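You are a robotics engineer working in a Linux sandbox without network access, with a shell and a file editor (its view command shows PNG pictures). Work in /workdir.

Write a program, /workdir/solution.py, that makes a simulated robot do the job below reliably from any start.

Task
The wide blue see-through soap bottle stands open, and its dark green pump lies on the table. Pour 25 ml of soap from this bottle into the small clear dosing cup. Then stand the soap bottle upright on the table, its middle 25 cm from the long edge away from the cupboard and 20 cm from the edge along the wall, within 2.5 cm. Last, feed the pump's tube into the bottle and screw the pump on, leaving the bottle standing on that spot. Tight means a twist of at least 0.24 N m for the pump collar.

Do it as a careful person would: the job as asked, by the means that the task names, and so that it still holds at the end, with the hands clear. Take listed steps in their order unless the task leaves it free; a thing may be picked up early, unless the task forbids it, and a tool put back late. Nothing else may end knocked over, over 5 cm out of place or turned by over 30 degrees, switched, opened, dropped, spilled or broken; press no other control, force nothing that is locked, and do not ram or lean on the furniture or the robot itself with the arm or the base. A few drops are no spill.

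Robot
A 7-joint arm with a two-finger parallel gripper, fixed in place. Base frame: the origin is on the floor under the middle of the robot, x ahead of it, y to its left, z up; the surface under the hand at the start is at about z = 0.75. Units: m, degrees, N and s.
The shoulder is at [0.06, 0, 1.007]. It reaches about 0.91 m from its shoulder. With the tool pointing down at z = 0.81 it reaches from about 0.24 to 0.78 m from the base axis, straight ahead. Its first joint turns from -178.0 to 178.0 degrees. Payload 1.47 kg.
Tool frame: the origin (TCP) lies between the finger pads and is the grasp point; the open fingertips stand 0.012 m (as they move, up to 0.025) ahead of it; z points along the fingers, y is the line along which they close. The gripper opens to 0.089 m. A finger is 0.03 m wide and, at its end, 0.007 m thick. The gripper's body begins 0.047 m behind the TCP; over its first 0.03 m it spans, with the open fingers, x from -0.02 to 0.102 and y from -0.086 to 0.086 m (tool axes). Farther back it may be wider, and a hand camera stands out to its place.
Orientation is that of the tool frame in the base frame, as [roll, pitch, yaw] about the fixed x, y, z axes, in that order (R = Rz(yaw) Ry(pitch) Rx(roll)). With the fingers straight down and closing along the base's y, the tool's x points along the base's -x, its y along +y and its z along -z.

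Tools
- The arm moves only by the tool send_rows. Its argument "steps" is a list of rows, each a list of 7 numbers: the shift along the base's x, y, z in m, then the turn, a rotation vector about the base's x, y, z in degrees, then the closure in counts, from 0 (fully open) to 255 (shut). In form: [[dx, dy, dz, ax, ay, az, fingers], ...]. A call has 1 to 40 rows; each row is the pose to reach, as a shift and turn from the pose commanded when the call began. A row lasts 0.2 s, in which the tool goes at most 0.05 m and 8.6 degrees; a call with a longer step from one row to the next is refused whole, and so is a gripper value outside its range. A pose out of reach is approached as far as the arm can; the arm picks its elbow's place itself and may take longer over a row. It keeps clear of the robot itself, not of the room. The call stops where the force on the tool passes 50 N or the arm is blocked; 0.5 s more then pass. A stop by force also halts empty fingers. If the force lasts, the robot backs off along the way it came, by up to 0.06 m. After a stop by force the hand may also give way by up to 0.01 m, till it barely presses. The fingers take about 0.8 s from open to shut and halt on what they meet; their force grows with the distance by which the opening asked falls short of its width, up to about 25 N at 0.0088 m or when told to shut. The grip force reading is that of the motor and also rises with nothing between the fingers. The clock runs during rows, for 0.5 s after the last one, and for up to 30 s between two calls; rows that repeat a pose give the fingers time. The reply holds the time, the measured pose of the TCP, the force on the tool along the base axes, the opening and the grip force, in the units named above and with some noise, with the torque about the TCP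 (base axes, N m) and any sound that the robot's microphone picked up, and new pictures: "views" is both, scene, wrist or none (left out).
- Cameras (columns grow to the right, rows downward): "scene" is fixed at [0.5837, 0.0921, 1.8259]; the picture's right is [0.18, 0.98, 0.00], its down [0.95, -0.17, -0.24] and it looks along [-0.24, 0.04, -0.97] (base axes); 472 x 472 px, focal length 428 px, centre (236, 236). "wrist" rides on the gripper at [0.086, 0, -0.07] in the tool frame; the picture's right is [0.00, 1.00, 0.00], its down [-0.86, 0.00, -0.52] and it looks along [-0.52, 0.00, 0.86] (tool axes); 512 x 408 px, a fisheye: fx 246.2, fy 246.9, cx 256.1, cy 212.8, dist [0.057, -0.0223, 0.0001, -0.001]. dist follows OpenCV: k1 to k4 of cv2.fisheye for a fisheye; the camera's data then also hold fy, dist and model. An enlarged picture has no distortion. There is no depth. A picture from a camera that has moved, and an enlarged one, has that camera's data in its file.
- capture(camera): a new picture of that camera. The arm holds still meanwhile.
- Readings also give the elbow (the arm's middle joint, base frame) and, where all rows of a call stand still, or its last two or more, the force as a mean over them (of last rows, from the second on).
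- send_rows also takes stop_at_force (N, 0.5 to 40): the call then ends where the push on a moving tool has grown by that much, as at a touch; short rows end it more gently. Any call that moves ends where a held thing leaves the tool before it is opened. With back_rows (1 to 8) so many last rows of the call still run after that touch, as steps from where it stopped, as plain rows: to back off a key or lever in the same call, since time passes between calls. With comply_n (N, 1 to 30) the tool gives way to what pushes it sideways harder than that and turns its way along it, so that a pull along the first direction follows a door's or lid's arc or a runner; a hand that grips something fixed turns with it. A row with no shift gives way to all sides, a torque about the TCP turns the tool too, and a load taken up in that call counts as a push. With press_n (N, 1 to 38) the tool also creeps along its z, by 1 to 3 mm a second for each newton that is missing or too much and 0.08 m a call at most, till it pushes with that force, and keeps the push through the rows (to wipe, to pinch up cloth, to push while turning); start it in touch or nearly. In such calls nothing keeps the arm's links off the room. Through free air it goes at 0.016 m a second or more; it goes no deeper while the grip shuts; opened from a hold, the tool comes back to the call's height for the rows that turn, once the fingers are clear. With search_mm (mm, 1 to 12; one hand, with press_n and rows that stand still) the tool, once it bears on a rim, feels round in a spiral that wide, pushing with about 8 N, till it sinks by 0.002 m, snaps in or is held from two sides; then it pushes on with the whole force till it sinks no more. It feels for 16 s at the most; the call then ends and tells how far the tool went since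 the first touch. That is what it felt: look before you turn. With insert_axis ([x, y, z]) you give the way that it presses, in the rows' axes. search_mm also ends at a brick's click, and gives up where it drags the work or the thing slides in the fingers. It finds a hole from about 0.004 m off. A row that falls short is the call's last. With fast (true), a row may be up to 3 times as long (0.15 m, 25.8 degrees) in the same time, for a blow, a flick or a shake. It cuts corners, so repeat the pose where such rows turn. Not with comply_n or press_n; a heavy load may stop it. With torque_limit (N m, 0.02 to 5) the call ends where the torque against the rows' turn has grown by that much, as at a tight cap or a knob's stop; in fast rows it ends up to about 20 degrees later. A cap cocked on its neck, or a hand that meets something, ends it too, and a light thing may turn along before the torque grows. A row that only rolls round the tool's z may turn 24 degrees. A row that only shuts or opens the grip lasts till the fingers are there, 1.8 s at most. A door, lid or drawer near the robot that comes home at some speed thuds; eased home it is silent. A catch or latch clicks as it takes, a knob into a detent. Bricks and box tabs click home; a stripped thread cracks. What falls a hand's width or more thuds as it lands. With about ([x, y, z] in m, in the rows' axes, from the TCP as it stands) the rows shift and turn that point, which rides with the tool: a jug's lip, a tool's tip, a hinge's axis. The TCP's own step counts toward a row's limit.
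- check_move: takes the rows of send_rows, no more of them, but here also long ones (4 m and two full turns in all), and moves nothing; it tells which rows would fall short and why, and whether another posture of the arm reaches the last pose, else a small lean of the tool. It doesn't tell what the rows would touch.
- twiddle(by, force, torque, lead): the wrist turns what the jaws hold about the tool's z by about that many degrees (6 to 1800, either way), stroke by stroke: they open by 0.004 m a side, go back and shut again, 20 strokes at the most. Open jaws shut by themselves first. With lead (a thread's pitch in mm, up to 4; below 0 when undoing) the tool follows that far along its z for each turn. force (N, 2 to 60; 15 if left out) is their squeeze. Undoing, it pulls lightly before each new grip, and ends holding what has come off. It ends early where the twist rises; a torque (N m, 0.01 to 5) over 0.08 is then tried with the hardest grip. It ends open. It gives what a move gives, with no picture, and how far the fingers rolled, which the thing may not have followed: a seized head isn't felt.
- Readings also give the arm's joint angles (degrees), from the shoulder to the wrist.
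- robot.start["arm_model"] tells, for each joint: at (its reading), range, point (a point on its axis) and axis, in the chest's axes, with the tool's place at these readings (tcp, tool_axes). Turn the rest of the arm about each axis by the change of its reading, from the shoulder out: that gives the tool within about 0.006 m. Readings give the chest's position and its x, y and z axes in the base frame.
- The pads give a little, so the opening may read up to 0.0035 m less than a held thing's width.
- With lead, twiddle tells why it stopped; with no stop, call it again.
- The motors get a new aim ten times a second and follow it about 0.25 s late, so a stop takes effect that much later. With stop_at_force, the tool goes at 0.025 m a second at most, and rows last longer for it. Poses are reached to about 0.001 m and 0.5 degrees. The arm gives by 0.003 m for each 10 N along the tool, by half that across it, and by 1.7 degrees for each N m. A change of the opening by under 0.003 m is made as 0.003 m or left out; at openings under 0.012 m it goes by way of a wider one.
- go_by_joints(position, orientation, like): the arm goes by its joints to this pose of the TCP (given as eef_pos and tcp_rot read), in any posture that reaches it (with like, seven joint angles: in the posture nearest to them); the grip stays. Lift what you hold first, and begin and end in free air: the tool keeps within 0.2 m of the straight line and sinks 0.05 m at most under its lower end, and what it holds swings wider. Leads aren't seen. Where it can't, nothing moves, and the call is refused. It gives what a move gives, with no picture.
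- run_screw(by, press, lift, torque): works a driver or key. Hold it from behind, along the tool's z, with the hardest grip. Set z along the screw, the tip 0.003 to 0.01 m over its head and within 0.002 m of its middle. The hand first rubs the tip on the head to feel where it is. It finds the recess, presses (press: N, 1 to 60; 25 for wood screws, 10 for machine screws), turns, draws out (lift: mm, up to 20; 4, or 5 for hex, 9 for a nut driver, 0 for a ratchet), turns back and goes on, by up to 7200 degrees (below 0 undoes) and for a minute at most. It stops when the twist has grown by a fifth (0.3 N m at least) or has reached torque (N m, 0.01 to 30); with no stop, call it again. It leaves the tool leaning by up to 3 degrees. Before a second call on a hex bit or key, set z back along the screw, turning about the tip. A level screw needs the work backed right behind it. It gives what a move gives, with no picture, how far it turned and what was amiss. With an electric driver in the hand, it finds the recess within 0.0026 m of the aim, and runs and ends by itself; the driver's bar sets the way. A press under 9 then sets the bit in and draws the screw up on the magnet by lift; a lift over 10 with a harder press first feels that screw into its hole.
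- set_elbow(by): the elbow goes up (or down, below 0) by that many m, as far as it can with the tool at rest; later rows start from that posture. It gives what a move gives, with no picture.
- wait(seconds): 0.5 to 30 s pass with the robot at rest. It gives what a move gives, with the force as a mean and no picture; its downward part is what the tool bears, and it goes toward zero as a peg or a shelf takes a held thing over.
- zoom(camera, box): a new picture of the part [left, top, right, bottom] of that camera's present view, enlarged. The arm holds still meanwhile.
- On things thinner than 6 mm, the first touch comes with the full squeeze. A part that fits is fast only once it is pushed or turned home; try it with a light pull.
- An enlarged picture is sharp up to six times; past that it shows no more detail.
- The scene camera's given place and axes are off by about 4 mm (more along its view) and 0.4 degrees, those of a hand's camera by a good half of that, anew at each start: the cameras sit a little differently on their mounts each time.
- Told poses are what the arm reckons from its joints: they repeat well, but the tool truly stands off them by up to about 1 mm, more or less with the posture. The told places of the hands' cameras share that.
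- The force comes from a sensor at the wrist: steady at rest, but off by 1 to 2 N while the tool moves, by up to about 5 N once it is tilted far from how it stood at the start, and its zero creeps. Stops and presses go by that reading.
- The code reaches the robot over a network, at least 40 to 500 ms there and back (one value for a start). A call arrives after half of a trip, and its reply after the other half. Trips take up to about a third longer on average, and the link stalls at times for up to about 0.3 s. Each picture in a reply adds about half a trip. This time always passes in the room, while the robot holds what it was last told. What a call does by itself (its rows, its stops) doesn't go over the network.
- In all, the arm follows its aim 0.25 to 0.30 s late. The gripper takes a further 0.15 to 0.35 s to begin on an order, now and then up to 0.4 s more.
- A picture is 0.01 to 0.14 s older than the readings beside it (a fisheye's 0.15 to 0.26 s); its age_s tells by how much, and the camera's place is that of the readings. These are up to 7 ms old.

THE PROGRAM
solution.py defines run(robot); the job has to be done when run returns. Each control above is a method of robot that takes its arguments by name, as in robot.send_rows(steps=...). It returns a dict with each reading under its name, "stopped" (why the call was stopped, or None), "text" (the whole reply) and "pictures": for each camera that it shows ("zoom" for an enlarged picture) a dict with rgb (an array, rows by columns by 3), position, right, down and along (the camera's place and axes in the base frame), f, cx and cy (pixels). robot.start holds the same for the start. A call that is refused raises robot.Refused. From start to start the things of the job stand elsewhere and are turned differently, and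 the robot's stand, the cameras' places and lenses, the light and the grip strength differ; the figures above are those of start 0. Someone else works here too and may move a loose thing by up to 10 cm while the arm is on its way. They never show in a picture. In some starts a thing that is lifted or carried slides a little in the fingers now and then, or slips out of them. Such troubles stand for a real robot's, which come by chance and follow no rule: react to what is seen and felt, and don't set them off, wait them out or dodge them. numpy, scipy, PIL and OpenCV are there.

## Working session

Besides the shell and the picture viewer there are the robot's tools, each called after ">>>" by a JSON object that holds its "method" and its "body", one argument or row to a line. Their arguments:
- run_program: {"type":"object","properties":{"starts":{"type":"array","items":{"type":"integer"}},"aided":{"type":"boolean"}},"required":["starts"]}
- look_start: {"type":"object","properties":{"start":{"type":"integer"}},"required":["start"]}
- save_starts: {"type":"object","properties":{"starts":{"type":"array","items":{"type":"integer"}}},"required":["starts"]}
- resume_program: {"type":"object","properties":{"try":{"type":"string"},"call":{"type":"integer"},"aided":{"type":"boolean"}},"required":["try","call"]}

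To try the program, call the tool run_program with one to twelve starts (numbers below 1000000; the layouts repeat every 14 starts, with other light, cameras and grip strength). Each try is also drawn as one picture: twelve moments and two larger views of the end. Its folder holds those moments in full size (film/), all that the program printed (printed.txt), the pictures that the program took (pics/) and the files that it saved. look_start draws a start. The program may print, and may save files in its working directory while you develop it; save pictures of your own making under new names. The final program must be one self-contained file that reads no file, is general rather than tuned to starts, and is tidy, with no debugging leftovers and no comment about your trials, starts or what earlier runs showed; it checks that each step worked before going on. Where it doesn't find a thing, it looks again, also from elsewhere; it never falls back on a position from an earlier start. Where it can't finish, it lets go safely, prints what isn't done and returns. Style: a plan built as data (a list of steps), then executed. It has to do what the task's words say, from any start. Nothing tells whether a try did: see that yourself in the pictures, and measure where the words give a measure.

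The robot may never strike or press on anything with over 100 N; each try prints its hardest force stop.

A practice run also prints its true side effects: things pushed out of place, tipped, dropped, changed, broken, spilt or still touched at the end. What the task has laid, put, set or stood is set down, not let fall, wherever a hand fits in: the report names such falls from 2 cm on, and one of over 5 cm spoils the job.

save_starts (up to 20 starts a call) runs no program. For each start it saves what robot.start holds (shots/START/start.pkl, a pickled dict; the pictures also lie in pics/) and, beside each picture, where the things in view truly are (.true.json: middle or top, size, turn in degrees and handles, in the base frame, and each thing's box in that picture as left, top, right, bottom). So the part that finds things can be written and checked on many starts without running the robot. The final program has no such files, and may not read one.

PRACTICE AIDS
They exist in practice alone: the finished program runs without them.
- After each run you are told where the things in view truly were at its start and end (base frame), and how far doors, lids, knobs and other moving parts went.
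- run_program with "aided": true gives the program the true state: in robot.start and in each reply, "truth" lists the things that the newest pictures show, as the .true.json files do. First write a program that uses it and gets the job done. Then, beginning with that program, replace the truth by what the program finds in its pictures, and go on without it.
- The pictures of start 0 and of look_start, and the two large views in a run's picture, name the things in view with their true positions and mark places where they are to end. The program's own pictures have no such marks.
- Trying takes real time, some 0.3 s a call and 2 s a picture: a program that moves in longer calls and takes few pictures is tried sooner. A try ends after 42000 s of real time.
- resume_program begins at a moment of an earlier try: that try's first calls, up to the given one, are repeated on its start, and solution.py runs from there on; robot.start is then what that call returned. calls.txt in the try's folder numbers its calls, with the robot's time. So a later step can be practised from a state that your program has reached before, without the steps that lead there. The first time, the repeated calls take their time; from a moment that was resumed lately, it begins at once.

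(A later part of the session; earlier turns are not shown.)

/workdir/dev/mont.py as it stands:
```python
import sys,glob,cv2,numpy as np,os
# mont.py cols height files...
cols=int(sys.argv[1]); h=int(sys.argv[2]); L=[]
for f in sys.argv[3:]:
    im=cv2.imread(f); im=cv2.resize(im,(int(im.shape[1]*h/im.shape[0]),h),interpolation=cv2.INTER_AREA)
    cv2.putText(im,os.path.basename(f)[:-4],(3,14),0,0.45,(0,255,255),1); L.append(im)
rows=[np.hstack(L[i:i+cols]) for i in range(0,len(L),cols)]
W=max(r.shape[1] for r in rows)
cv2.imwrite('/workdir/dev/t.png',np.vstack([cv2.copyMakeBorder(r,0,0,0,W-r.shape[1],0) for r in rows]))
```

>>> {"method": "resume_program", "body": {
  "try": "runs/008_start2",
  "call": 104,
  "aided": true
}}

```text
start 2: the program crashed; ended at 163 s after 2 calls; force stops 0; side effects: soap bottle/cap is still touched; picture: runs/009_start2/film.png
truly, at the start (base frame, m): soap pump bottle middle [0.521, 0.189, 0.817], turned -136.0 degrees; dosing cup middle [0.529, 0.003, 0.774], turned 134.0 degrees; table top top [0.75, 0.025, 0.75], turned 0.0 degrees; jar lid middle [0.64, -0.15, 0.779], turned 0.0 degrees; travel jar middle [0.64, -0.15, 0.766], turned 0.0 degrees; soap pump middle [0.706, 0.201, 0.76], slid to -0.0 (shut 0.0, open 0.011); pump swivel middle [0.703, 0.222, 0.763], turned to -0.0 degrees (shut 0.0, open 360.0); pump collar middle [0.704, 0.289, 0.771], turned 0.0 degrees; bottle cap middle [0.65, -0.28, 0.831], turned -85.0 degrees
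truly, at the end (base frame, m): soap pump bottle middle [0.53, 0.449, 0.817], turned -115.0 degrees; table top top [0.75, 0.025, 0.75], turned 0.0 degrees; pump swivel middle [0.653, 0.221, 1.043], turned to -0.0 degrees (shut 0.0, open 360.0); pump collar middle [0.654, 0.288, 1.05], turned 1.0 degrees; soap pump middle [0.657, 0.201, 1.04], slid to -0.0 (shut 0.0, open 0.011); blue spray button middle [0.685, 0.486, 0.874], slid to -0.0 (shut 0.0, open 0.005); white spray button middle [0.623, 0.496, 0.859], slid to -0.0 (shut 0.0, open 0.005); spray hood middle [0.623, 0.496, 0.856], turned -25.0 degrees; spray top middle [0.685, 0.486, 0.811], turned 20.0 degrees; spray top middle [0.623, 0.496, 0.803], turned -25.0 degrees; tall spray bottle middle [0.685, 0.486, 0.803], turned 20.0 degrees; slim spray bottle middle [0.623, 0.496, 0.795], turned -25.0 degrees
truly, parts that move: soap pump slides from 0 (shut) to 11 (open) mm: -0 at the start, -0 to -0 on the way, -0 at the end; pump swivel turns from 0 (shut) to 360 (open) degrees: -0 at the start, -0 to -0 on the way, -0 at the end; white spray button slides from 0 (shut) to 5 (open) mm: -0 at the start, -0 to -0 on the way, -0 at the end; blue spray button slides from 0 (shut) to 5 (open) mm: -0 at the start, -0 to -0 on the way, -0 at the end
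[0.8749 0.0103 0.4841] [-0.0149  0.0002  0.0086]
[-0.  0. -1.]
[  21.46     27.1546    1.4975   90.9282 -104.7866  -44.9053 -102.5942]
Traceback (most recent call last):
  File "solution.py", line 142, in run
    A.joints(at(0.19),R,q); A.say('above'); pumpinfo(A.last)
    ~~~~~~~~^^^^^^^^^^^^^^
  File "solution.py", line 96, in joints
    return self.call('go_by_joints', position=[*map(float,p)], orientation=[*map(float,Rot.from_matrix(R).as_euler('xyz', degrees=True))], like=[*map(float,like)])
           ~~~~~~~~~^^^^^^^^^^^^^^^^^^^^^^^^^^^^^^^^^^^^^^^^^^^^^^^^^^^^^^^^^^^^^^^^^^^^^^^^^^^^^^^^^^^^^^^^^^^^^^^^^^^^^^^^^^^^^^^^^^^^^^^^^^^^^^^^^^^^^^^^^^^^^^^
  File "solution.py", line 74, in call
    return self.note(getattr(self.robot, name)(**k))
                     ~~~~~~~~~~~~~~~~~~~~~~~~~^^^^^
Refused: it found no way there; nothing moved
```

```bash
cd /workdir; mkdir -p dev/src; cat > dev/src/a_head.py <<'E'
"""Dose soap into a cup, stand the bottle on its spot, and screw its pump on.

The job is the list PLAN at the end of this file. Each step looks before it acts and checks
what it did. Lengths are in metres, angles in degrees, places in the robot's base frame.
"""
import math
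from collections import namedtuple

import cv2
import numpy as np
from scipy import ndimage, optimize
from scipy.spatial.transform import Rotation

UP = np.array([0.0, 0.0, 1.0])
TABLE_Z = 0.75


class Trouble(Exception):
    """A step did not work; the message says what was seen or felt."""


# ---------------------------------------------------------------- geometry

Pose = namedtuple("Pose", "p R")


def unit(v):
    v = np.asarray(v, float)
    return v / np.linalg.norm(v, axis=-1, keepdims=True)


def turn(axis, degrees):
    return Rotation.from_rotvec(unit(axis) * math.radians(degrees)).as_matrix()


def turn_onto(a, b):
    """The smallest rotation that takes direction a to direction b."""
    return Rotation.align_vectors([unit(b)], [unit(a)])[0].as_matrix()


def angle_between(a, b):
    return math.degrees(math.acos(np.clip(unit(a) @ unit(b), -1, 1)))


def heading(degrees):
    return np.array([math.cos(math.radians(degrees)), math.sin(math.radians(degrees)), 0.0])


def bearing(v):
    return math.degrees(math.atan2(v[1], v[0]))


def wrapped(degrees):
    return (degrees + 180) % 360 - 180


def on_table(xy, height=0.0):
    return np.array([xy[0], xy[1], TABLE_Z + height])


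def hand_axes(azimuth, pitch):
    """Tool axes with the fingers toward `azimuth`, `pitch` below level, the camera above or ahead."""
    ahead, a = heading(azimuth), math.radians(pitch)
    z = ahead * math.cos(a) - UP * math.sin(a)
    x = ahead * math.sin(a) + UP * math.cos(a)
    return np.column_stack([x, np.cross(z, x), z])


def shifted(pose, by):
    return Pose(pose.p + by, pose.R)


def between(a, b, shares):
    spin = Rotation.from_matrix(b.R @ a.R.T).as_rotvec()
    return [Pose(a.p + (b.p - a.p) * s, Rotation.from_rotvec(spin * s).as_matrix() @ a.R) for s in shares]


def circle(middle, axis, radius, count):
    """Points of a circle and their outward directions."""
    u = unit(np.cross(axis, [0.31, 0.95, 0.02]))
    a = np.linspace(0, 2 * np.pi, count, endpoint=False)[:, None]
    out = np.cos(a) * u + np.sin(a) * np.cross(axis, u)
    return middle + radius * out, out

E
cat > dev/src/b_plan.py <<'E'

# ---------------------------------------------------------------- postures and clearance

# Balls (x, y, z, radius) in the tool's frame that cover the hand and its camera.
HAND_BALLS = np.array([
    [0, 0, -0.125, 0.048], [0, 0.028, -0.078, 0.038], [0, -0.028, -0.078, 0.038],
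    [0, 0.062, -0.050, 0.028], [0, -0.062, -0.050, 0.028],
    [0.086, 0, -0.072, 0.026], [0.06, 0, -0.115, 0.022]])
FINGER_BALLS = np.array([[0, 0.05, -0.002, 0.018], [0, -0.05, -0.002, 0.018]])
NO_BALLS = np.zeros((0, 4))
MAST = np.array([-0.105, 0.165])     # the post on the robot's stand
MAST_RADIUS = 0.03


class Linkage:
    """Forward and inverse kinematics of the arm, for many postures at once."""

    def __init__(self, start):
        model, chest = start["arm_model"], np.array(start["chest position"])
        self.zero, self.limits = np.array(model["at"]), np.array(model["range"])
        self.points, self.axes = np.array(model["point"]) + chest, unit(model["axis"])
        self.tool = Pose(np.array(model["tcp"]) + chest,
                         Rotation.from_matrix(np.array(model["tool_axes"]).T).as_matrix())
        self.shoulder = self.points[1]

    def forward(self, q):
        """Tool places, tool axes, joint places and joint axes of the postures q."""
        q = np.atleast_2d(q)
        R, shift = np.tile(np.eye(3), (len(q), 1, 1)), np.zeros((len(q), 3))
        points, axes = np.empty((len(q), 7, 3)), np.empty((len(q), 7, 3))
        for i in range(7):
            points[:, i], axes[:, i] = R @ self.points[i] + shift, R @ self.axes[i]
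            a = np.radians(q[:, i] - self.zero[i])[:, None, None]
            k = np.cross(np.eye(3), self.axes[i])
            R = R @ (np.eye(3) + np.sin(a) * k + (1 - np.cos(a)) * (k @ k))
            shift = points[:, i] - R @ self.points[i]
        return R @ self.tool.p + shift, R @ self.tool.R, points, axes

    def pose(self, q):
        p, R = self.forward(q)[:2]
        return Pose(p[0], R[0])

    def solve(self, p, R, q, rounds):
        """Postures near q that reach the poses (p, R), and which of them do."""
        for _ in range(rounds):
            here, axes_here, points, axes = self.forward(q)
            spin = Rotation.from_matrix(R @ axes_here.transpose(0, 2, 1)).as_rotvec()
            miss = np.hstack([p - here, 0.3 * spin])
            size = np.linalg.norm(miss, axis=1)
            J = np.concatenate([np.cross(axes, here[:, None] - points), 0.3 * axes], axis=2)
            wish = miss * np.minimum(1, 0.1 / (size + 1e-9))[:, None]
            step = J @ np.linalg.solve(J.transpose(0, 2, 1) @ J + 3e-4 * np.eye(6), wish[..., None])
            q = np.clip(q + np.degrees(step[..., 0]), *self.limits.T)
        return q, size < 0.001

    def slack(self, q):
        return np.minimum(q - self.limits[:, 0], self.limits[:, 1] - q).min(axis=-1)

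    def balls(self, q, tool_balls):
        """Middles and radii of balls that cover the arm (first eight) and the hand."""
        p, R, points, _ = self.forward(q)
        shoulder, upper, elbow, wrist, flange = (points[:, i] for i in (1, 2, 3, 5, 6))
        motor = flange - 0.09 * R[:, :, 2]
        arm = [(shoulder + upper) / 2, elbow, 0.7 * elbow + 0.3 * wrist, 0.45 * elbow + 0.55 * wrist,
               0.2 * elbow + 0.8 * wrist, wrist, motor, flange - 0.03 * R[:, :, 2]]
        hand = p[:, None] + tool_balls[:, :3] @ R.transpose(0, 2, 1)
        radii = np.r_[0.075, 0.09, 0.085, 0.08, 0.065, 0.07, 0.06, 0.048, tool_balls[:, 3]]
        return np.concatenate([np.stack(arm, axis=1), hand], axis=1), radii


class Room:
    """What the arm has to keep clear of: table, wall, mast, clutter and the things of the job."""

    CELL = 0.01
    LOW, HIGH = np.array([0.1, -0.7, TABLE_Z]), np.array([1.1, 0.8, TABLE_Z + 0.4])

    def __init__(self):
        self.wall = (np.array([0.0, 1.0]), 0.52)        # outward normal and offset; cautious till seen
        self.unseen_top = TABLE_Z + 0.17                # how high things may stand till they are seen
        self.clutter = None
        self.things = {}                                # name: upright cylinders (x, y, radius, height)

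    def set_clutter(self, heights):
        levels = (np.arange(round((self.HIGH[2] - self.LOW[2]) / self.CELL) + 1) - 0.5) * self.CELL
        solid = (levels <= heights[..., None]) & (heights[..., None] > 0)
        solid[0, 0, 0] = True
        self.clutter = ndimage.distance_transform_edt(~solid) * self.CELL - self.CELL / 2
        self.unseen_top = TABLE_Z

    def distance(self, X, ignore=()):
        """Distance of the points X from the nearest obstacle."""
        d = np.minimum(X[..., 2] - self.unseen_top, self.wall[1] - X[..., :2] @ self.wall[0])
        d = np.minimum(d, np.linalg.norm(X[..., :2] - MAST, axis=-1) - MAST_RADIUS)
        if self.clutter is not None:
            cells = np.moveaxis((X - self.LOW) / self.CELL, -1, 0)
            d = np.minimum(d, ndimage.map_coordinates(self.clutter, cells, order=1, cval=1.0))
        for name, cylinders in self.things.items():
            for x, y, radius, height in cylinders if name not in ignore else ():
                side = np.hypot(X[..., 0] - x, X[..., 1] - y) - radius
                over = X[..., 2] - TABLE_Z - height
                d = np.minimum(d, np.hypot(np.maximum(side, 0), np.maximum(over, 0)) + np.minimum(np.maximum(side, over), 0))
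        return d


Choice = namedtuple("Choice", "cost key q")


class Planner:
    """Picks postures for straight moves, and routes through free air between postures."""

    def __init__(self, linkage, room):
        self.linkage, self.room = linkage, room
        self.random = np.random.default_rng(1)

    def clearance(self, q, tool_balls, ignore=()):
        X, radii = self.linkage.balls(q, tool_balls)
        free = (self.room.distance(X, ignore) - radii).min(axis=1)
        shoulder = self.linkage.shoulder
        far, far_radii = X[:, 5:], radii[5:]
        column = np.hypot(np.linalg.norm(far[..., :2] - shoulder[:2], axis=-1), np.maximum(far[..., 2] - shoulder[2], 0))
        upper_arm = np.linalg.norm(far - X[:, :1], axis=-1)
        return np.minimum(free, (np.minimum(column - 0.06, upper_arm - 0.05) - far_radii).min(axis=1))

    def choices(self, paths, q_now, tool_balls, ignore=(), fits=None, seeds=24):
        """Ranks the paths ({key: poses}, all equally long) with a posture to begin each in."""
        keys = [key for key in paths for _ in range(seeds)]
        p = np.array([[pose.p for pose in paths[key]] for key in keys])
        R = np.array([[pose.R for pose in paths[key]] for key in keys])
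        q = self.random.uniform(-1, 1, (len(keys), 7)) * [25, 25, 15, 35, 130, 80, 170] + [0, 20, 0, 105, 0, 30, 0]
        q[:, 0] += np.degrees(np.arctan2(p[:, 0, 1], p[:, 0, 0] - self.linkage.shoulder[0]))
        q[::seeds] = q_now
        first, good = self.linkage.solve(p[:, 0], R[:, 0], q, 40)
        q, free, slack, effort = first, np.inf, np.inf, 0.0
        for i in range(p.shape[1]):
            before = q
            q, reached = self.linkage.solve(p[:, i], R[:, i], q, 8)
            good &= reached & (np.abs(q - before).max(axis=1) < 45)
            effort = effort + np.abs(q - before).max(axis=1)
            free = np.minimum(free, self.clearance(q, tool_balls, ignore))
            slack = np.minimum(slack, self.linkage.slack(q))
        good &= (free > 0.002) & (slack > 4)
        if fits is not None:
            good &= fits(first)
        cost = (np.maximum(0, 0.04 - free) * 100 + np.maximum(0, 25 - slack) / 8 + np.abs(first[:, 2]) / 50
                + effort / 150 + np.abs(first - q_now) @ [1, 1, 1, 1, 1, 1, 0.4] / 200)
        return [Choice(cost[i], keys[i], first[i]) for i in np.argsort(cost) if good[i]]

    def route(self, q_from, q_to, tool_balls, upright=None):
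        """Postures to pass on the way, or None. `upright` is (direction in the tool, greatest tilt)."""
        ends = self.clearance(np.array([q_from, q_to]), tool_balls)
        shares = np.linspace(0, 1, 14)[:, None]
        needed = np.minimum(0.015, ends.min() - 0.004)

        def judge(vias):
            nodes = np.concatenate([np.tile(q_from, (len(vias), 1, 1)), vias, np.tile(q_to, (len(vias), 1, 1))], axis=1)
            legs = np.diff(nodes, axis=1)
            q = (nodes[:, :-1, None] + shares * legs[:, :, None]).reshape(-1, 7)
            free = self.clearance(q, tool_balls).reshape(len(vias), -1)
            fault = np.maximum(0, needed - free).max(axis=1) * 100
            if upright is not None:
                tilt = np.degrees(np.arccos(np.clip(self.linkage.forward(q)[1][:, 2] @ upright[0], -1, 1)))
                fault += np.maximum(0, tilt.reshape(len(vias), -1) - upright[1]).max(axis=1) / 10
            length = np.linalg.norm(legs * [2, 2, 1, 1.5, 1, 1, 0.5], axis=2).sum(axis=1)
            return 20 * fault + 60 * np.maximum(0, 0.04 - free).mean(axis=1) + length / 200, fault, free.min(axis=1)

        best = q_from + np.array([[1 / 3], [2 / 3]]) * (q_to - q_from)
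        cost, fault, free = (value[0] for value in judge(best[None]))
        if fault == 0 and free >= min(0.03, ends.min() - 0.002):
            return [q_to]
        for spread in (30, 30, 20, 20, 12, 12, 8, 8, 4, 4):
            vias = best + self.random.normal(0, 1, (120, 2, 7)) * self.random.uniform(0.2, 1, (120, 1, 1)) * spread
            vias = np.clip(vias, self.linkage.limits[:, 0] + 6, self.linkage.limits[:, 1] - 6)
            costs, faults, _ = judge(vias)
            if costs.min() < cost:
                best, cost, fault = vias[costs.argmin()], costs.min(), faults[costs.argmin()]
        return [*best, q_to] if fault == 0 else None

E
cat > dev/t2.py <<'E'
import pickle,numpy as np
def back(p,u,z):
    d=p['along']+(u[0]-p['cx'])/p['f']*p['right']+(u[1]-p['cy'])/p['f']*p['down']
    return (p['position']+d*(z-p['position'][2])/d[2]).round(3)
P=lambda i: pickle.load(open(f'shots/{i}/start.pkl','rb'))['pictures']['scene']
print('mast',back(P(10),(241,98),0.745),back(P(2),(218,16),0.745),back(P(7),(266,82),0.745),back(P(5),(386,152),0.745),back(P(13),(427,190),0.745),back(P(0),(222,92),.745))
print('base',back(P(10),(162,150),0.745),back(P(2),(138,84),0.745),back(P(7),(181,110),0.745))
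print('edge',back(P(2),(300,177),0.75),back(P(2),(468,230),0.75),back(P(10),(300,230),.75),back(P(10),(432,350),.75))
E
python3 dev/t2.py
```

```text
mast [-0.092  0.171  0.745] [-0.099  0.173  0.745] [-0.104  0.17   0.745] [-0.105  0.177  0.745] [-0.099  0.152  0.745] [-0.105  0.178  0.745]
base [0.08  0.011 0.745] [0.074 0.009 0.745] [ 0.058 -0.002  0.745]
edge [0.285 0.341 0.75 ] [0.392 0.657 0.75 ] [0.24  0.342 0.75 ] [0.456 0.612 0.75 ]
```

```bash
cd /workdir; sed -i 's/MAST = np.array(\[-0.105, 0.165\])/MAST = np.array([-0.11, 0.168]) /' dev/src/b_plan.py; cat > dev/src/c_arm.py <<'E'

# ---------------------------------------------------------------- the robot

WIDEST = 0.0888


class View:
    """A picture with its camera."""

    def __init__(self, picture):
        self.rgb = np.asarray(picture["rgb"], np.float32)
        self.position = np.array(picture["position"], float)
        self.axes = unit([picture["right"], picture["down"], picture["along"]])
        self.focal = np.array([picture["f"], picture.get("fy", picture["f"])])
        self.centre = np.array([picture["cx"], picture["cy"]])
        self.bend = picture["dist"] if picture.get("model") == "fisheye" else None
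        self.size = np.array(self.rgb.shape[1::-1])

    def pixels(self, X):
        c = (np.asarray(X) - self.position) @ self.axes.T
        if self.bend is None:
            return self.centre - 0.5 + self.focal * c[..., :2] / np.maximum(c[..., 2:], 1e-6)
        r = np.maximum(np.linalg.norm(c[..., :2], axis=-1, keepdims=True), 1e-9)
        return self.centre - 0.5 + self.focal * c[..., :2] / r * self.bent(np.arctan2(r, c[..., 2:]))

    def bent(self, a):
        return a * np.polyval([*self.bend[::-1], 1], np.minimum(a, 1.4) ** 2)

    def rays(self, uv):
        xy = (np.asarray(uv) + 0.5 - self.centre) / self.focal
        if self.bend is None:
            return unit(np.concatenate([xy, np.ones_like(xy[..., :1])], axis=-1)) @ self.axes
        r = np.maximum(np.linalg.norm(xy, axis=-1, keepdims=True), 1e-9)
        angles = np.linspace(0, 1.5, 300)
        a = np.interp(r, self.bent(angles), angles)
        return np.concatenate([xy / r * np.sin(a), np.cos(a)], axis=-1) @ self.axes

    def at_height(self, uv, z):
        rays = self.rays(uv)
        return self.position + rays * (z - self.position[2]) / np.minimum(rays[..., 2:], -1e-3)

    def sample(self, image, uv, outside=np.nan):
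        """Values of an image of this view's size at the pixels uv."""
        flat = np.asarray(uv, np.float32).reshape(-1, 2)
        rows = np.resize(flat, (len(flat) // 1024 + 1, 1024, 2))
        values = cv2.remap(image, rows, None, cv2.INTER_LINEAR, borderValue=(outside,) * 4)
        return values.reshape(-1, *image.shape[2:])[:len(flat)].reshape(*np.shape(uv)[:-1], *image.shape[2:])


class Arm:
    """The robot's controls in terms of poses and postures."""

    def __init__(self, robot, room):
        self.robot = robot
        self.linkage = Linkage(robot.start)
        self.planner = Planner(self.linkage, room)
        self.closure = 0
        self.reply = robot.start
        self.wrist_view = View(robot.start["pictures"]["wrist"])
        self.mount = Pose(self.pose.R.T @ (self.wrist_view.position - self.pose.p), self.wrist_view.axes @ self.pose.R)

    @property
    def pose(self):
        return Pose(np.array(self.reply["eef_pos"]), Rotation.from_euler("xyz", self.reply["tcp_rot"], degrees=True).as_matrix())

    @property
    def q(self):
        return np.array(self.reply["joint angles"])

    @property
    def opening(self):
        return self.reply["grip_width"]

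    def call(self, control, **arguments):
        reply = getattr(self.robot, control)(**arguments)
        if "eef_pos" in reply:
            self.reply = reply
        return reply

    def follow(self, poses, **options):
        """Goes through the poses, a row each; returns why it stopped early, or None."""
        for i in range(0, len(poses), 40):
            here = self.pose
            rows = [[*(pose.p - here.p).tolist(), *Rotation.from_matrix(pose.R @ here.R.T).as_rotvec(degrees=True).tolist(),
                     self.closure] for pose in poses[i:i + 40]]
            stopped = self.call("send_rows", steps=rows, **options)["stopped"]
            if stopped:
                return stopped
        return None

    def line(self, goal, stride=0.03, **options):
        """Goes straight to a pose, easing in and out."""
        here = self.pose
        spin = math.degrees(Rotation.from_matrix(goal.R @ here.R.T).magnitude())
        count = math.ceil(1.5 * max(np.linalg.norm(goal.p - here.p) / stride, spin / 6, 0.1))
        s = np.arange(1, count + 1) / count
        return self.follow(between(here, goal, s * s * (3 - 2 * s)), **options)

    def move(self, goal, stride=0.03):
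        """A straight move that nothing may stop."""
        stopped = self.line(goal, stride)
        if stopped or np.linalg.norm(self.pose.p - goal.p) > 0.006:
            raise Trouble(f"a move did not arrive: {stopped}")

    def travel(self, q_goal, tool_balls, upright=None):
        """Goes through free air to a posture; returns whether it got there."""
        route = self.planner.route(self.q, q_goal, tool_balls, upright)
        if route is None:
            return False
        for q_from, q_to in zip([self.q, *route], route):
            hops = math.ceil(max(np.abs((q_to - q_from) / [50, 40, 50, 50, 50, 50, 120]).max(), 0.01))
            for i in range(1, hops + 1):
                if not self.hop(q_from + (q_to - q_from) * i / hops):
                    return False
        return True

    def hop(self, q):
        pose = self.linkage.pose(q)
        try:
            reply = self.call("go_by_joints", position=pose.p.tolist(), like=q.tolist(),
                              orientation=Rotation.from_matrix(pose.R).as_euler("xyz", degrees=True).tolist())
        except self.robot.Refused:
            return False
        if reply["stopped"]:
            raise Trouble(f"a move did not arrive: {reply['stopped']}")
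        return True

    def open_to(self, width):
        self.closure = int(round(255 * (1 - min(width, WIDEST) / WIDEST)))
        self.call("send_rows", steps=[[0, 0, 0, 0, 0, 0, self.closure]])

    def shut(self):
        self.open_to(0.0)

    def rest(self, seconds):
        """Waits, and returns the mean force meanwhile."""
        return np.array(self.call("wait", seconds=seconds)["mean force"])

    def picture(self, camera="wrist"):
        return View(self.call("capture", camera=camera)["pictures"][camera])

    def close_up(self, middle, radius):
        """An enlarged picture from the hand's camera of a ball of that radius."""
        pose, lens = self.pose, self.wrist_view
        lens.position, lens.axes = pose.p + pose.R @ self.mount.p, self.mount.R @ pose.R.T
        half = np.clip(1.1 * lens.focal[0] * math.atan(radius / np.linalg.norm(middle - lens.position)), 42, 190)
        u, v = np.clip(lens.pixels(middle), half, lens.size - half)
        box = [int(u - half), int(v - half), int(u + half), int(v + half)]
        return View(self.call("zoom", camera="wrist", box=box)["pictures"]["zoom"])

E
cat > dev/xcommon.py <<'E'
import pickle
np.set_printoptions(precision=4, suppress=True, linewidth=170)
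KNOWN = {'stopped','text','t','eef_pos','tcp_rot','force','ft_torque','grip_width','finger_force','joint angles','elbow','chest position','chest axes','truth','pictures','arm_model','mean force',"joints allow a turn about the tool's z of"}
def say(A, tag):
    r = A.reply
    print(tag, 't', r['t'], r['eef_pos'], r['tcp_rot'], 'q', r['joint angles'], 'F', r.get('mean force', r['force']), 'T', r['ft_torque'], 'w', r['grip_width'], r['finger_force'], r['stopped'], {k:v for k,v in r.items() if k not in KNOWN})
def truth(r, name):
    for t in r.get('truth', []):
        if t['name'] == name: return t
def pumpinfo(r):
    o=[]
    for n in ('pump collar','pump swivel','soap pump','soap pump bottle'):
        t = truth(r,n)
        if t: o.append(n.split()[-1]+' '+' '.join(f"{k}={t[k]}" for k in (('centre','tilt','yaw') if 'tilt' in t else ('pivot','axis','now') if 'pivot' in t else ('now',))))
    print('     ',' | '.join(o))
def resumed_arm(robot, room, n):
    s = pickle.load(open(f'/workdir/shots/{n}/start.pkl','rb'))
    now = robot.start; robot.start = s
    A = Arm(robot, room); robot.start = now
    A.reply = now if 'eef_pos' in now else robot.wait(seconds=0.5)
    A.closure = 255 if A.reply['finger_force'] > 10 else int(round(255*(1-A.opening/WIDEST)))
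    return A
E
cat > dev/mk.sh <<'E'
#!/bin/bash
cd /workdir; cat dev/src/[a-c]_*.py dev/xcommon.py "$@" > solution.py
E
cat > dev/e5.py <<'E'
def run(robot):
    room=Room(); room.wall=(np.array([0,1.]),0.65); room.unseen_top=TABLE_Z
    room.things={'s':[(0.623,0.496,0.02,0.12),(0.685,0.486,0.02,0.135)],'cup':[(0.529,0.003,0.025,0.05)],'bottle':[(0.53,0.449,0.033,0.11),(0.53,0.449,0.013,0.134)]}
    A = resumed_arm(robot, room, 2)
    P=A.pose
    t=P.R.T@unit([0.012,0.994,0.107]); piv=P.R.T@(np.array([0.7033,0.224,0.9638])-P.p); print(t,piv)
    held=np.array([[*(piv+t*s),0.015] for s in np.linspace(-0.02,0.12,6)])
    b=np.array([0.5302,0.4492,0.884])
    def at(az,s,off=np.zeros(3)):
        R=hand_axes(az,29)@turn([0,0,1],180); R=turn_onto(R@t,-UP)@R
        return Pose(b+off+UP*s-R@piv,R)
    paths={az:[at(az,s) for s in (0.17,0.1,0.05,0.02)] for az in range(-60,170,15)}
    ch=A.planner.choices(paths,A.q,np.vstack([HAND_BALLS,FINGER_BALLS]),ignore=['bottle'])
    seen=set()
    for c in ch:
        if c.key not in seen: print(round(c.cost,2),c.key,c.q.round(0)); seen.add(c.key)
    az=ch[0].key
    print(A.travel(ch[0].q,np.vstack([HAND_BALLS,held]))); say(A,'above'); pumpinfo(A.reply)
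    A.line(at(az,0.145),views='both'); say(A,'tip'); pumpinfo(A.reply)
    robot.zoom(camera='wrist',box=[106,0,406,300])
    for s in (0.11,0.07,0.04):
        A.line(at(az,s),stop_at_force=3,views='wrist'); say(A,f'{s}'); pumpinfo(A.reply)
    robot.zoom(camera='wrist',box=[176,170,336,330])
    A.line(at(az,0.005),stop_at_force=4,views='wrist'); say(A,f'seat'); pumpinfo(A.reply)
    robot.zoom(camera='wrist',box=[176,170,336,330])
    A.open_to(0.055); A.picture(); say(A,'open'); pumpinfo(A.reply)
    A.line(shifted(A.pose,-0.06*A.pose.R[:,2]),views='wrist'); pumpinfo(A.reply)
    A.close_up(b,0.045)
E
dev/mk.sh dev/e5.py
```

```text
(no output)
```

>>> {"method": "resume_program", "body": {
  "try": "runs/008_start2",
  "call": 104,
  "aided": true
}}

```text
start 2: the program ran to its end; ended at 179 s after 14 calls; force stops 0; side effects: none; picture: runs/010_start2/film.png
truly, at the start (base frame, m): soap pump bottle middle [0.521, 0.189, 0.817], turned -136.0 degrees; dosing cup middle [0.529, 0.003, 0.774], turned 134.0 degrees; table top top [0.75, 0.025, 0.75], turned 0.0 degrees; jar lid middle [0.64, -0.15, 0.779], turned 0.0 degrees; travel jar middle [0.64, -0.15, 0.766], turned 0.0 degrees; soap pump middle [0.706, 0.201, 0.76], slid to -0.0 (shut 0.0, open 0.011); pump swivel middle [0.703, 0.222, 0.763], turned to -0.0 degrees (shut 0.0, open 360.0); pump collar middle [0.704, 0.289, 0.771], turned 0.0 degrees; bottle cap middle [0.65, -0.28, 0.831], turned -85.0 degrees
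truly, at the end (base frame, m): soap pump bottle middle [0.531, 0.45, 0.817], turned -114.0 degrees; dosing cup middle [0.529, 0.003, 0.774], turned 134.0 degrees; table top top [0.75, 0.025, 0.75], turned 0.0 degrees; soap pump middle [0.527, 0.451, 0.917], slid to -0.0 (shut 0.0, open 0.011); pump swivel middle [0.531, 0.45, 0.897], turned to -0.0 degrees (shut 0.0, open 360.0); pump collar middle [0.531, 0.45, 0.829], turned 168.0 degrees; white spray button middle [0.623, 0.496, 0.859], slid to -0.0 (shut 0.0, open 0.005); spray hood middle [0.623, 0.496, 0.856], turned -25.0 degrees; spray top middle [0.623, 0.496, 0.803], turned -25.0 degrees; blue spray button middle [0.685, 0.486, 0.874], slid to -0.0 (shut 0.0, open 0.005); slim spray bottle middle [0.623, 0.496, 0.795], turned -25.0 degrees; spray top middle [0.685, 0.486, 0.811], turned 20.0 degrees; tall spray bottle middle [0.685, 0.486, 0.803], turned 20.0 degrees
truly, parts that move: soap pump slides from 0 (shut) to 11 (open) mm: -0 at the start, -0 to -0 on the way, -0 at the end; pump swivel turns from 0 (shut) to 360 (open) degrees: -0 at the start, -0 to -0 on the way, -0 at the end; blue spray button slides from 0 (shut) to 5 (open) mm: -0 at the start, -0 to -0 on the way, -0 at the end; white spray button slides from 0 (shut) to 5 (open) mm: -0 at the start, -0 to -0 on the way, -0 at the end
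    collar centre=[0.531, 0.449, 0.964] tilt=0 yaw=168.0 | swivel pivot=[0.531, 0.449, 1.029] axis=[0.0, 0.0, 1.0] now=-0.0 | pump now=-0.0 | bottle centre=[0.53, 0.449, 0.817] tilt=0 yaw=-115.0
0.11 t 169.4 [0.5296, 0.435, 0.9849] [-178.7, 60.9, -89.2] q [28.6, 17.8, 2.3, 108.2, 79.8, 48.7, 65.3] F [0.3, 2.2, -0.8] T [-0.08, 0.01, 0.04] w 0.0271 28.2 None {}
      collar centre=[0.53, 0.45, 0.929] tilt=0 yaw=168.0 | swivel pivot=[0.53, 0.45, 0.994] axis=[0.0, 0.01, 1.0] now=-0.0 | pump now=-0.0 | bottle centre=[0.53, 0.449, 0.817] tilt=0 yaw=-115.0
0.07 t 171.7 [0.5303, 0.4344, 0.9449] [-178.6, 61.4, -88.6] q [27.7, 21.7, 3.1, 108.7, 83.6, 48.6, 58.9] F [0.3, 2.3, -0.8] T [-0.09, 0.02, 0.05] w 0.0271 27.8 None {}
      collar centre=[0.531, 0.45, 0.89] tilt=0 yaw=168.0 | swivel pivot=[0.53, 0.45, 0.954] axis=[0.0, 0.0, 1.0] now=-0.0 | pump now=-0.0 | bottle centre=[0.53, 0.449, 0.817] tilt=0 yaw=-115.0
0.04 t 173.5 [0.5309, 0.4346, 0.9146] [-179.7, 61.0, -89.6] q [27.4, 25.0, 3.5, 108.5, 85.3, 48.0, 55.9] F [0.3, 2.2, -0.7] T [-0.09, 0.01, 0.04] w 0.0271 28.6 None {}
      collar centre=[0.531, 0.45, 0.859] tilt=0 yaw=168.0 | swivel pivot=[0.531, 0.45, 0.924] axis=[0.0, 0.0, 1.0] now=-0.0 | pump now=-0.0 | bottle centre=[0.53, 0.449, 0.817] tilt=0 yaw=-115.0
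seat t 175.9 [0.5308, 0.4349, 0.8859] [-178.6, 60.9, -89.1] q [27.1, 27.9, 4.2, 108.7, 88.4, 46.7, 51.3] F [-0.1, 2.3, -0.5] T [-0.05, 0.02, 0.03] w 0.0271 27.6 stopped in row 2: the force on the tool changed by as much as was asked; the commanded pose now lies on the row's line, as far along as the tool got {'stopped in row 2': "the force on the tool changed by as much as was asked; the commanded pose now lies on the row's line, as far along as the tool got"}
      collar centre=[0.531, 0.45, 0.831] tilt=0 yaw=168.0 | swivel pivot=[0.531, 0.45, 0.895] axis=[-0.01, 0.01, 1.0] now=-0.0 | pump now=-0.0 | bottle centre=[0.531, 0.45, 0.817] tilt=0 yaw=-114.0
open t 177.3 [0.5308, 0.4349, 0.8859] [-178.6, 60.9, -89.1] q [27.1, 27.9, 4.2, 108.7, 88.4, 46.7, 51.3] F [0.13, 2.4, -0.8] T [-0.06, 0.0, 0.03] w 0.0554 0.0 None {}
      collar centre=[0.531, 0.45, 0.829] tilt=0 yaw=168.0 | swivel pivot=[0.531, 0.45, 0.894] axis=[0.0, 0.0, 1.0] now=-0.0 | pump now=-0.0 | bottle centre=[0.531, 0.45, 0.817] tilt=0 yaw=-114.0
      collar centre=[0.531, 0.45, 0.829] tilt=0 yaw=168.0 | swivel pivot=[0.531, 0.45, 0.894] axis=[0.0, 0.0, 1.0] now=-0.0 | pump now=-0.0 | bottle centre=[0.531, 0.45, 0.817] tilt=0 yaw=-114.0
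```

```bash
cd /workdir; cut -c1-200 runs/010_start2/printed.txt | head -19; python3 dev/mont.py 4 400 $(ls runs/010_start2/pics/*.png | tail -n 12)
```

```text
[0.8749 0.0103 0.4841] [-0.0151 -0.      0.0085]
1.2 90 [ 30.  14.  -1. 105.  75.  52.  74.]
1.3 -15 [ 65.  21.  -4.  94. -66.  66. -74.]
1.51 75 [ 35.   8.   1. 113.  84.  33.  76.]
1.57 105 [25. 23.  1. 92. 66. 69. 72.]
1.59 0 [ 62.  13.  -6. 107. -75.  48. -76.]
1.64 15 [ 49.   7.   0. 114. -85.  30. -78.]
1.88 30 [ 39.   6.   2. 115. -99.  10. -76.]
1.9 60 [ 49.   6.  -4. 115.  97.  13.  75.]
2.23 120 [21. 35.  4. 72. 59. 86. 71.]
2.33 -30 [ 65.  33.  -2.  76. -60.  84. -73.]
2.81 135 [ 23.  58.   0.  35.  58. 108.  76.]
2.97 45 [  66.    9.  -30.  126.  -32.  -18. -150.]
True
above t 166.1 [0.53, 0.4348, 1.0447] [-178.7, 61.0, -88.8] q [29.1, 13.6, 1.1, 105.2, 74.1, 51.5, 74.0] F [0.5, 2.2, -0.9] T [-0.07, 0.03, 0.07] w 0.0271 27.6 None {}
      collar centre=[0.53, 0.45, 0.99] tilt=0 yaw=168.0 | swivel pivot=[0.53, 0.45, 1.054] axis=[0.0, 0.0, 1.0] now=-0.0 | pump now=-0.0 | bottle centre=[0.53, 0.449, 0.817] tilt=0 yaw=-115.0
tip t 167.1 [0.5307, 0.4337, 1.0198] [-178.7, 61.0, -88.7] q [28.7, 15.3, 1.5, 106.6, 76.3, 50.6, 70.3] F [0.3, 2.3, -1.0] T [-0.08, 0.01, 0.04] w 0.0271 28.1 None {}
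      collar centre=[0.531, 0.449, 0.964] tilt=0 yaw=168.0 | swivel pivot=[0.531, 0.449, 1.029] axis=[0.0, 0.0, 1.0] now=-0.0 | pump now=-0.0 | bottle centre=[0.53, 0.449, 0.817] tilt=0 yaw=-115.0
0.11 t 169.4 [0.5296, 0.435, 0.9849] [-178.7, 60.9, -89.2] q [28.6, 17.8, 2.3, 108.2, 79.8, 48.7, 65.3] F [0.3, 2.2, -0.8] T [-0.08, 0.01, 0.04] w 0.0271 28.2 None {}
```

View /workdir/dev/t.png

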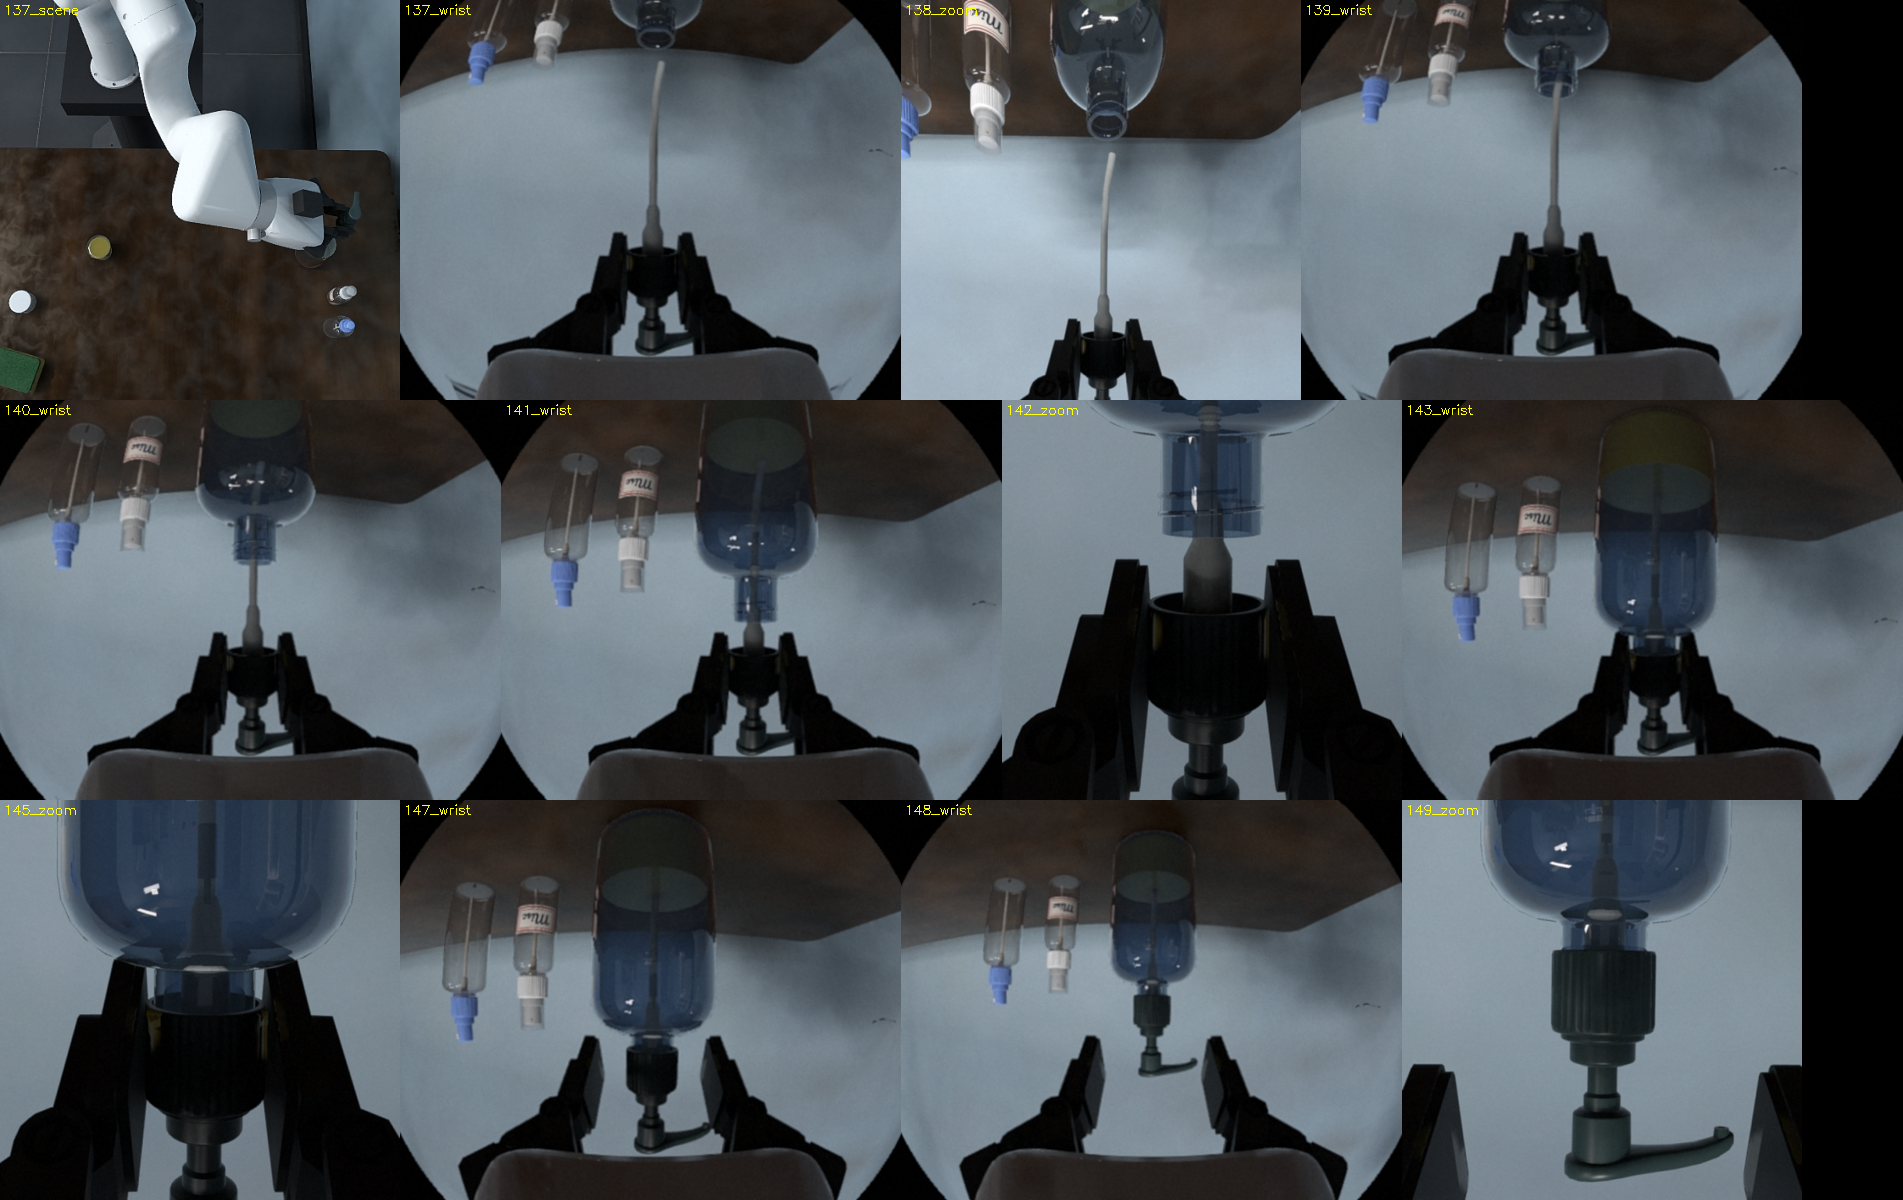

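```bash
cd /workdir; tail -1 runs/010_start2/calls.txt; cat > dev/e6.py <<'E'
def run(robot):
    room=Room(); room.wall=(np.array([0,1.]),0.65); room.unseen_top=TABLE_Z
    room.things={'s':[(0.623,0.496,0.02,0.12),(0.685,0.486,0.02,0.135)],'cup':[(0.529,0.003,0.025,0.05)],'bottle':[(0.53,0.449,0.033,0.11),(0.53,0.449,0.04,0.175)]}
    A = resumed_arm(robot, room, 2)
    b=np.array([0.531,0.450,0.890])
    A.open_to(0.06)
    A.line(shifted(A.pose,0.12*UP))
    az=168
    top=Pose(b+0.08*UP,hand_axes(az,90))
    q,ok=A.linkage.solve(top.p[None],top.R[None],np.array([[44,10,0,100,0,80,-124.]]),40); print(q,ok)
    print(A.travel(q[0],np.vstack([HAND_BALLS,FINGER_BALLS]))); say(A,'top'); A.picture(); A.close_up(b,0.05)
    for k in range(5):
        A.line(Pose(b,hand_axes(az,90)),stop_at_force=5); say(A,'at'); pumpinfo(A.reply)
        A.shut(); A.picture(); say(A,'shut'); pumpinfo(A.reply)
        A.call('send_rows',steps=[[0,0,0,0,0,0,255]]*5,press_n=18); say(A,'press'); pumpinfo(A.reply)
        A.call('send_rows',steps=[[0,0,0,0,0,-10*i,255] for i in range(1,19)],press_n=18,torque_limit=0.3,views='wrist'); say(A,'turn'); pumpinfo(A.reply)
        st=A.reply['stopped']; z=A.pose.p[2]
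        A.open_to(0.06); say(A,'open'); pumpinfo(A.reply)
        A.line(shifted(A.pose,0.06*UP)); pumpinfo(A.reply)
        if st: break
        A.line(Pose(b+0.06*UP,hand_axes(az-90,90))); A.line(Pose(b+0.06*UP,hand_axes(az,90)),views='wrist')
E
dev/mk.sh dev/e6.py
```

```text
118 179.0 s zoom
```

>>> {"method": "resume_program", "body": {
  "try": "runs/010_start2",
  "call": 118,
  "aided": true
}}

```text
start 2: the program ran to its end; ended at 312 s after 51 calls; force stops 0; side effects: none; picture: runs/011_start2/film.png
truly, at the start (base frame, m): soap pump bottle middle [0.521, 0.189, 0.817], turned -136.0 degrees; dosing cup middle [0.529, 0.003, 0.774], turned 134.0 degrees; table top top [0.75, 0.025, 0.75], turned 0.0 degrees; jar lid middle [0.64, -0.15, 0.779], turned 0.0 degrees; travel jar middle [0.64, -0.15, 0.766], turned 0.0 degrees; soap pump middle [0.706, 0.201, 0.76], slid to -0.0 (shut 0.0, open 0.011); pump swivel middle [0.703, 0.222, 0.763], turned to -0.0 degrees (shut 0.0, open 360.0); pump collar middle [0.704, 0.289, 0.771], turned 0.0 degrees; bottle cap middle [0.65, -0.28, 0.831], turned -85.0 degrees
truly, at the end (base frame, m): soap pump bottle middle [0.531, 0.452, 0.817], turned 144.0 degrees; dosing cup middle [0.529, 0.003, 0.774], turned 134.0 degrees; table top top [0.75, 0.025, 0.75], turned 0.0 degrees; soap pump middle [0.535, 0.451, 0.913], slid to -0.0 (shut 0.0, open 0.011); pump swivel middle [0.531, 0.452, 0.893], turned to 0.0 degrees (shut 0.0, open 360.0); pump collar middle [0.531, 0.452, 0.825], turned -9.0 degrees; white spray button middle [0.623, 0.496, 0.859], slid to -0.0 (shut 0.0, open 0.005); spray hood middle [0.623, 0.496, 0.856], turned -25.0 degrees; spray top middle [0.623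, 0.496, 0.803], turned -25.0 degrees; blue spray button middle [0.685, 0.486, 0.874], slid to -0.0 (shut 0.0, open 0.005); slim spray bottle middle [0.623, 0.496, 0.795], turned -25.0 degrees; spray top middle [0.685, 0.486, 0.811], turned 20.0 degrees; tall spray bottle middle [0.685, 0.486, 0.803], turned 20.0 degrees
truly, parts that move: soap pump slides from 0 (shut) to 11 (open) mm: -0 at the start, -0 to -0 on the way, -0 at the end; pump swivel turns from 0 (shut) to 360 (open) degrees: -0 at the start, -0 to -0 on the way, 0 at the end; blue spray button slides from 0 (shut) to 5 (open) mm: -0 at the start, -0 to -0 on the way, -0 at the end; white spray button slides from 0 (shut) to 5 (open) mm: -0 at the start, -0 to -0 on the way, -0 at the end
1.5, 72.9, 14.8, 66.6, 47.5] F [-0.16, 0.63, -0.15] T [-0.1, -0.03, 0.0] w 0.0604 0.0 None {}
      collar centre=[0.535, 0.451, 0.825] tilt=0 yaw=170.0 | swivel pivot=[0.535, 0.451, 0.89] axis=[0.0, 0.0, 1.0] now=0.0 | pump now=-0.0 | bottle centre=[0.535, 0.451, 0.817] tilt=0 yaw=-37.0
      collar centre=[0.535, 0.451, 0.825] tilt=0 yaw=170.0 | swivel pivot=[0.535, 0.451, 0.89] axis=[0.0, 0.0, 1.0] now=0.0 | pump now=-0.0 | bottle centre=[0.535, 0.451, 0.817] tilt=0 yaw=-37.0
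at t 289.9 [0.5311, 0.4502, 0.8901] [-179.7, -0.1, 168.0] q [38.3, 40.9, 8.2, 71.6, -5.8, 68.3, -121.2] F [0.1, 0.7, -0.3] T [-0.12, 0.01, 0.0] w 0.0604 0.0 None {}
      collar centre=[0.535, 0.451, 0.825] tilt=0 yaw=170.0 | swivel pivot=[0.535, 0.451, 0.89] axis=[0.0, 0.0, 1.0] now=0.0 | pump now=-0.0 | bottle centre=[0.535, 0.451, 0.817] tilt=0 yaw=-37.0
shut t 291.5 [0.531, 0.4502, 0.8893] [-179.7, -0.2, 168.0] q [38.3, 40.9, 8.3, 71.6, -5.9, 68.3, -121.2] F [-0.13, 0.96, -0.53] T [-0.13, -0.01, 0.0] w 0.0277 27.7 None {}
      collar centre=[0.535, 0.45, 0.826] tilt=1 yaw=170.0 | swivel pivot=[0.535, 0.449, 0.89] axis=[0.0, -0.01, 1.0] now=0.0 | pump now=-0.0 | bottle centre=[0.535, 0.45, 0.817] tilt=1 yaw=-37.0
press t 293.2 [0.5316, 0.452, 0.8889] [-180.0, 0.2, 168.0] q [38.3, 41.1, 8.4, 71.6, -6.1, 67.7, -121.0] F [-3.13, -0.68, 12.7] T [-0.4, 0.16, -0.01] w 0.0277 28.3 None {}
      collar centre=[0.535, 0.451, 0.825] tilt=0 yaw=170.0 | swivel pivot=[0.535, 0.451, 0.89] axis=[0.0, 0.0, 1.0] now=0.0 | pump now=-0.0 | bottle centre=[0.535, 0.451, 0.817] tilt=0 yaw=-37.0
turn t 298.2 [0.535, 0.4514, 0.8881] [-179.3, -1.1, -11.5] q [57.3, 41.9, -20.6, 72.7, 14.3, 66.7, 47.7] F [0.4, -0.5, 17.2] T [-0.33, -0.03, 0.16] w 0.0277 27.7 None {}
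      collar centre=[0.531, 0.452, 0.825] tilt=0 yaw=-9.0 | swivel pivot=[0.531, 0.452, 0.89] axis=[0.0, 0.0, 1.0] now=0.0 | pump now=-0.0 | bottle centre=[0.531, 0.452, 0.817] tilt=0 yaw=144.0
open t 300.1 [0.5349, 0.4512, 0.8882] [-179.4, -1.1, -11.5] q [57.3, 41.7, -20.5, 72.9, 14.2, 66.7, 47.8] F [0.14, 0.88, -0.33] T [-0.12, 0.05, 0.0] w 0.0604 0.0 None {}
      collar centre=[0.531, 0.452, 0.825] tilt=0 yaw=-9.0 | swivel pivot=[0.531, 0.452, 0.89] axis=[0.0, 0.0, 1.0] now=0.0 | pump now=-0.0 | bottle centre=[0.531, 0.452, 0.817] tilt=0 yaw=144.0
      collar centre=[0.531, 0.452, 0.825] tilt=0 yaw=-9.0 | swivel pivot=[0.531, 0.452, 0.89] axis=[0.0, 0.0, 1.0] now=0.0 | pump now=-0.0 | bottle centre=[0.531, 0.452, 0.817] tilt=0 yaw=144.0
```

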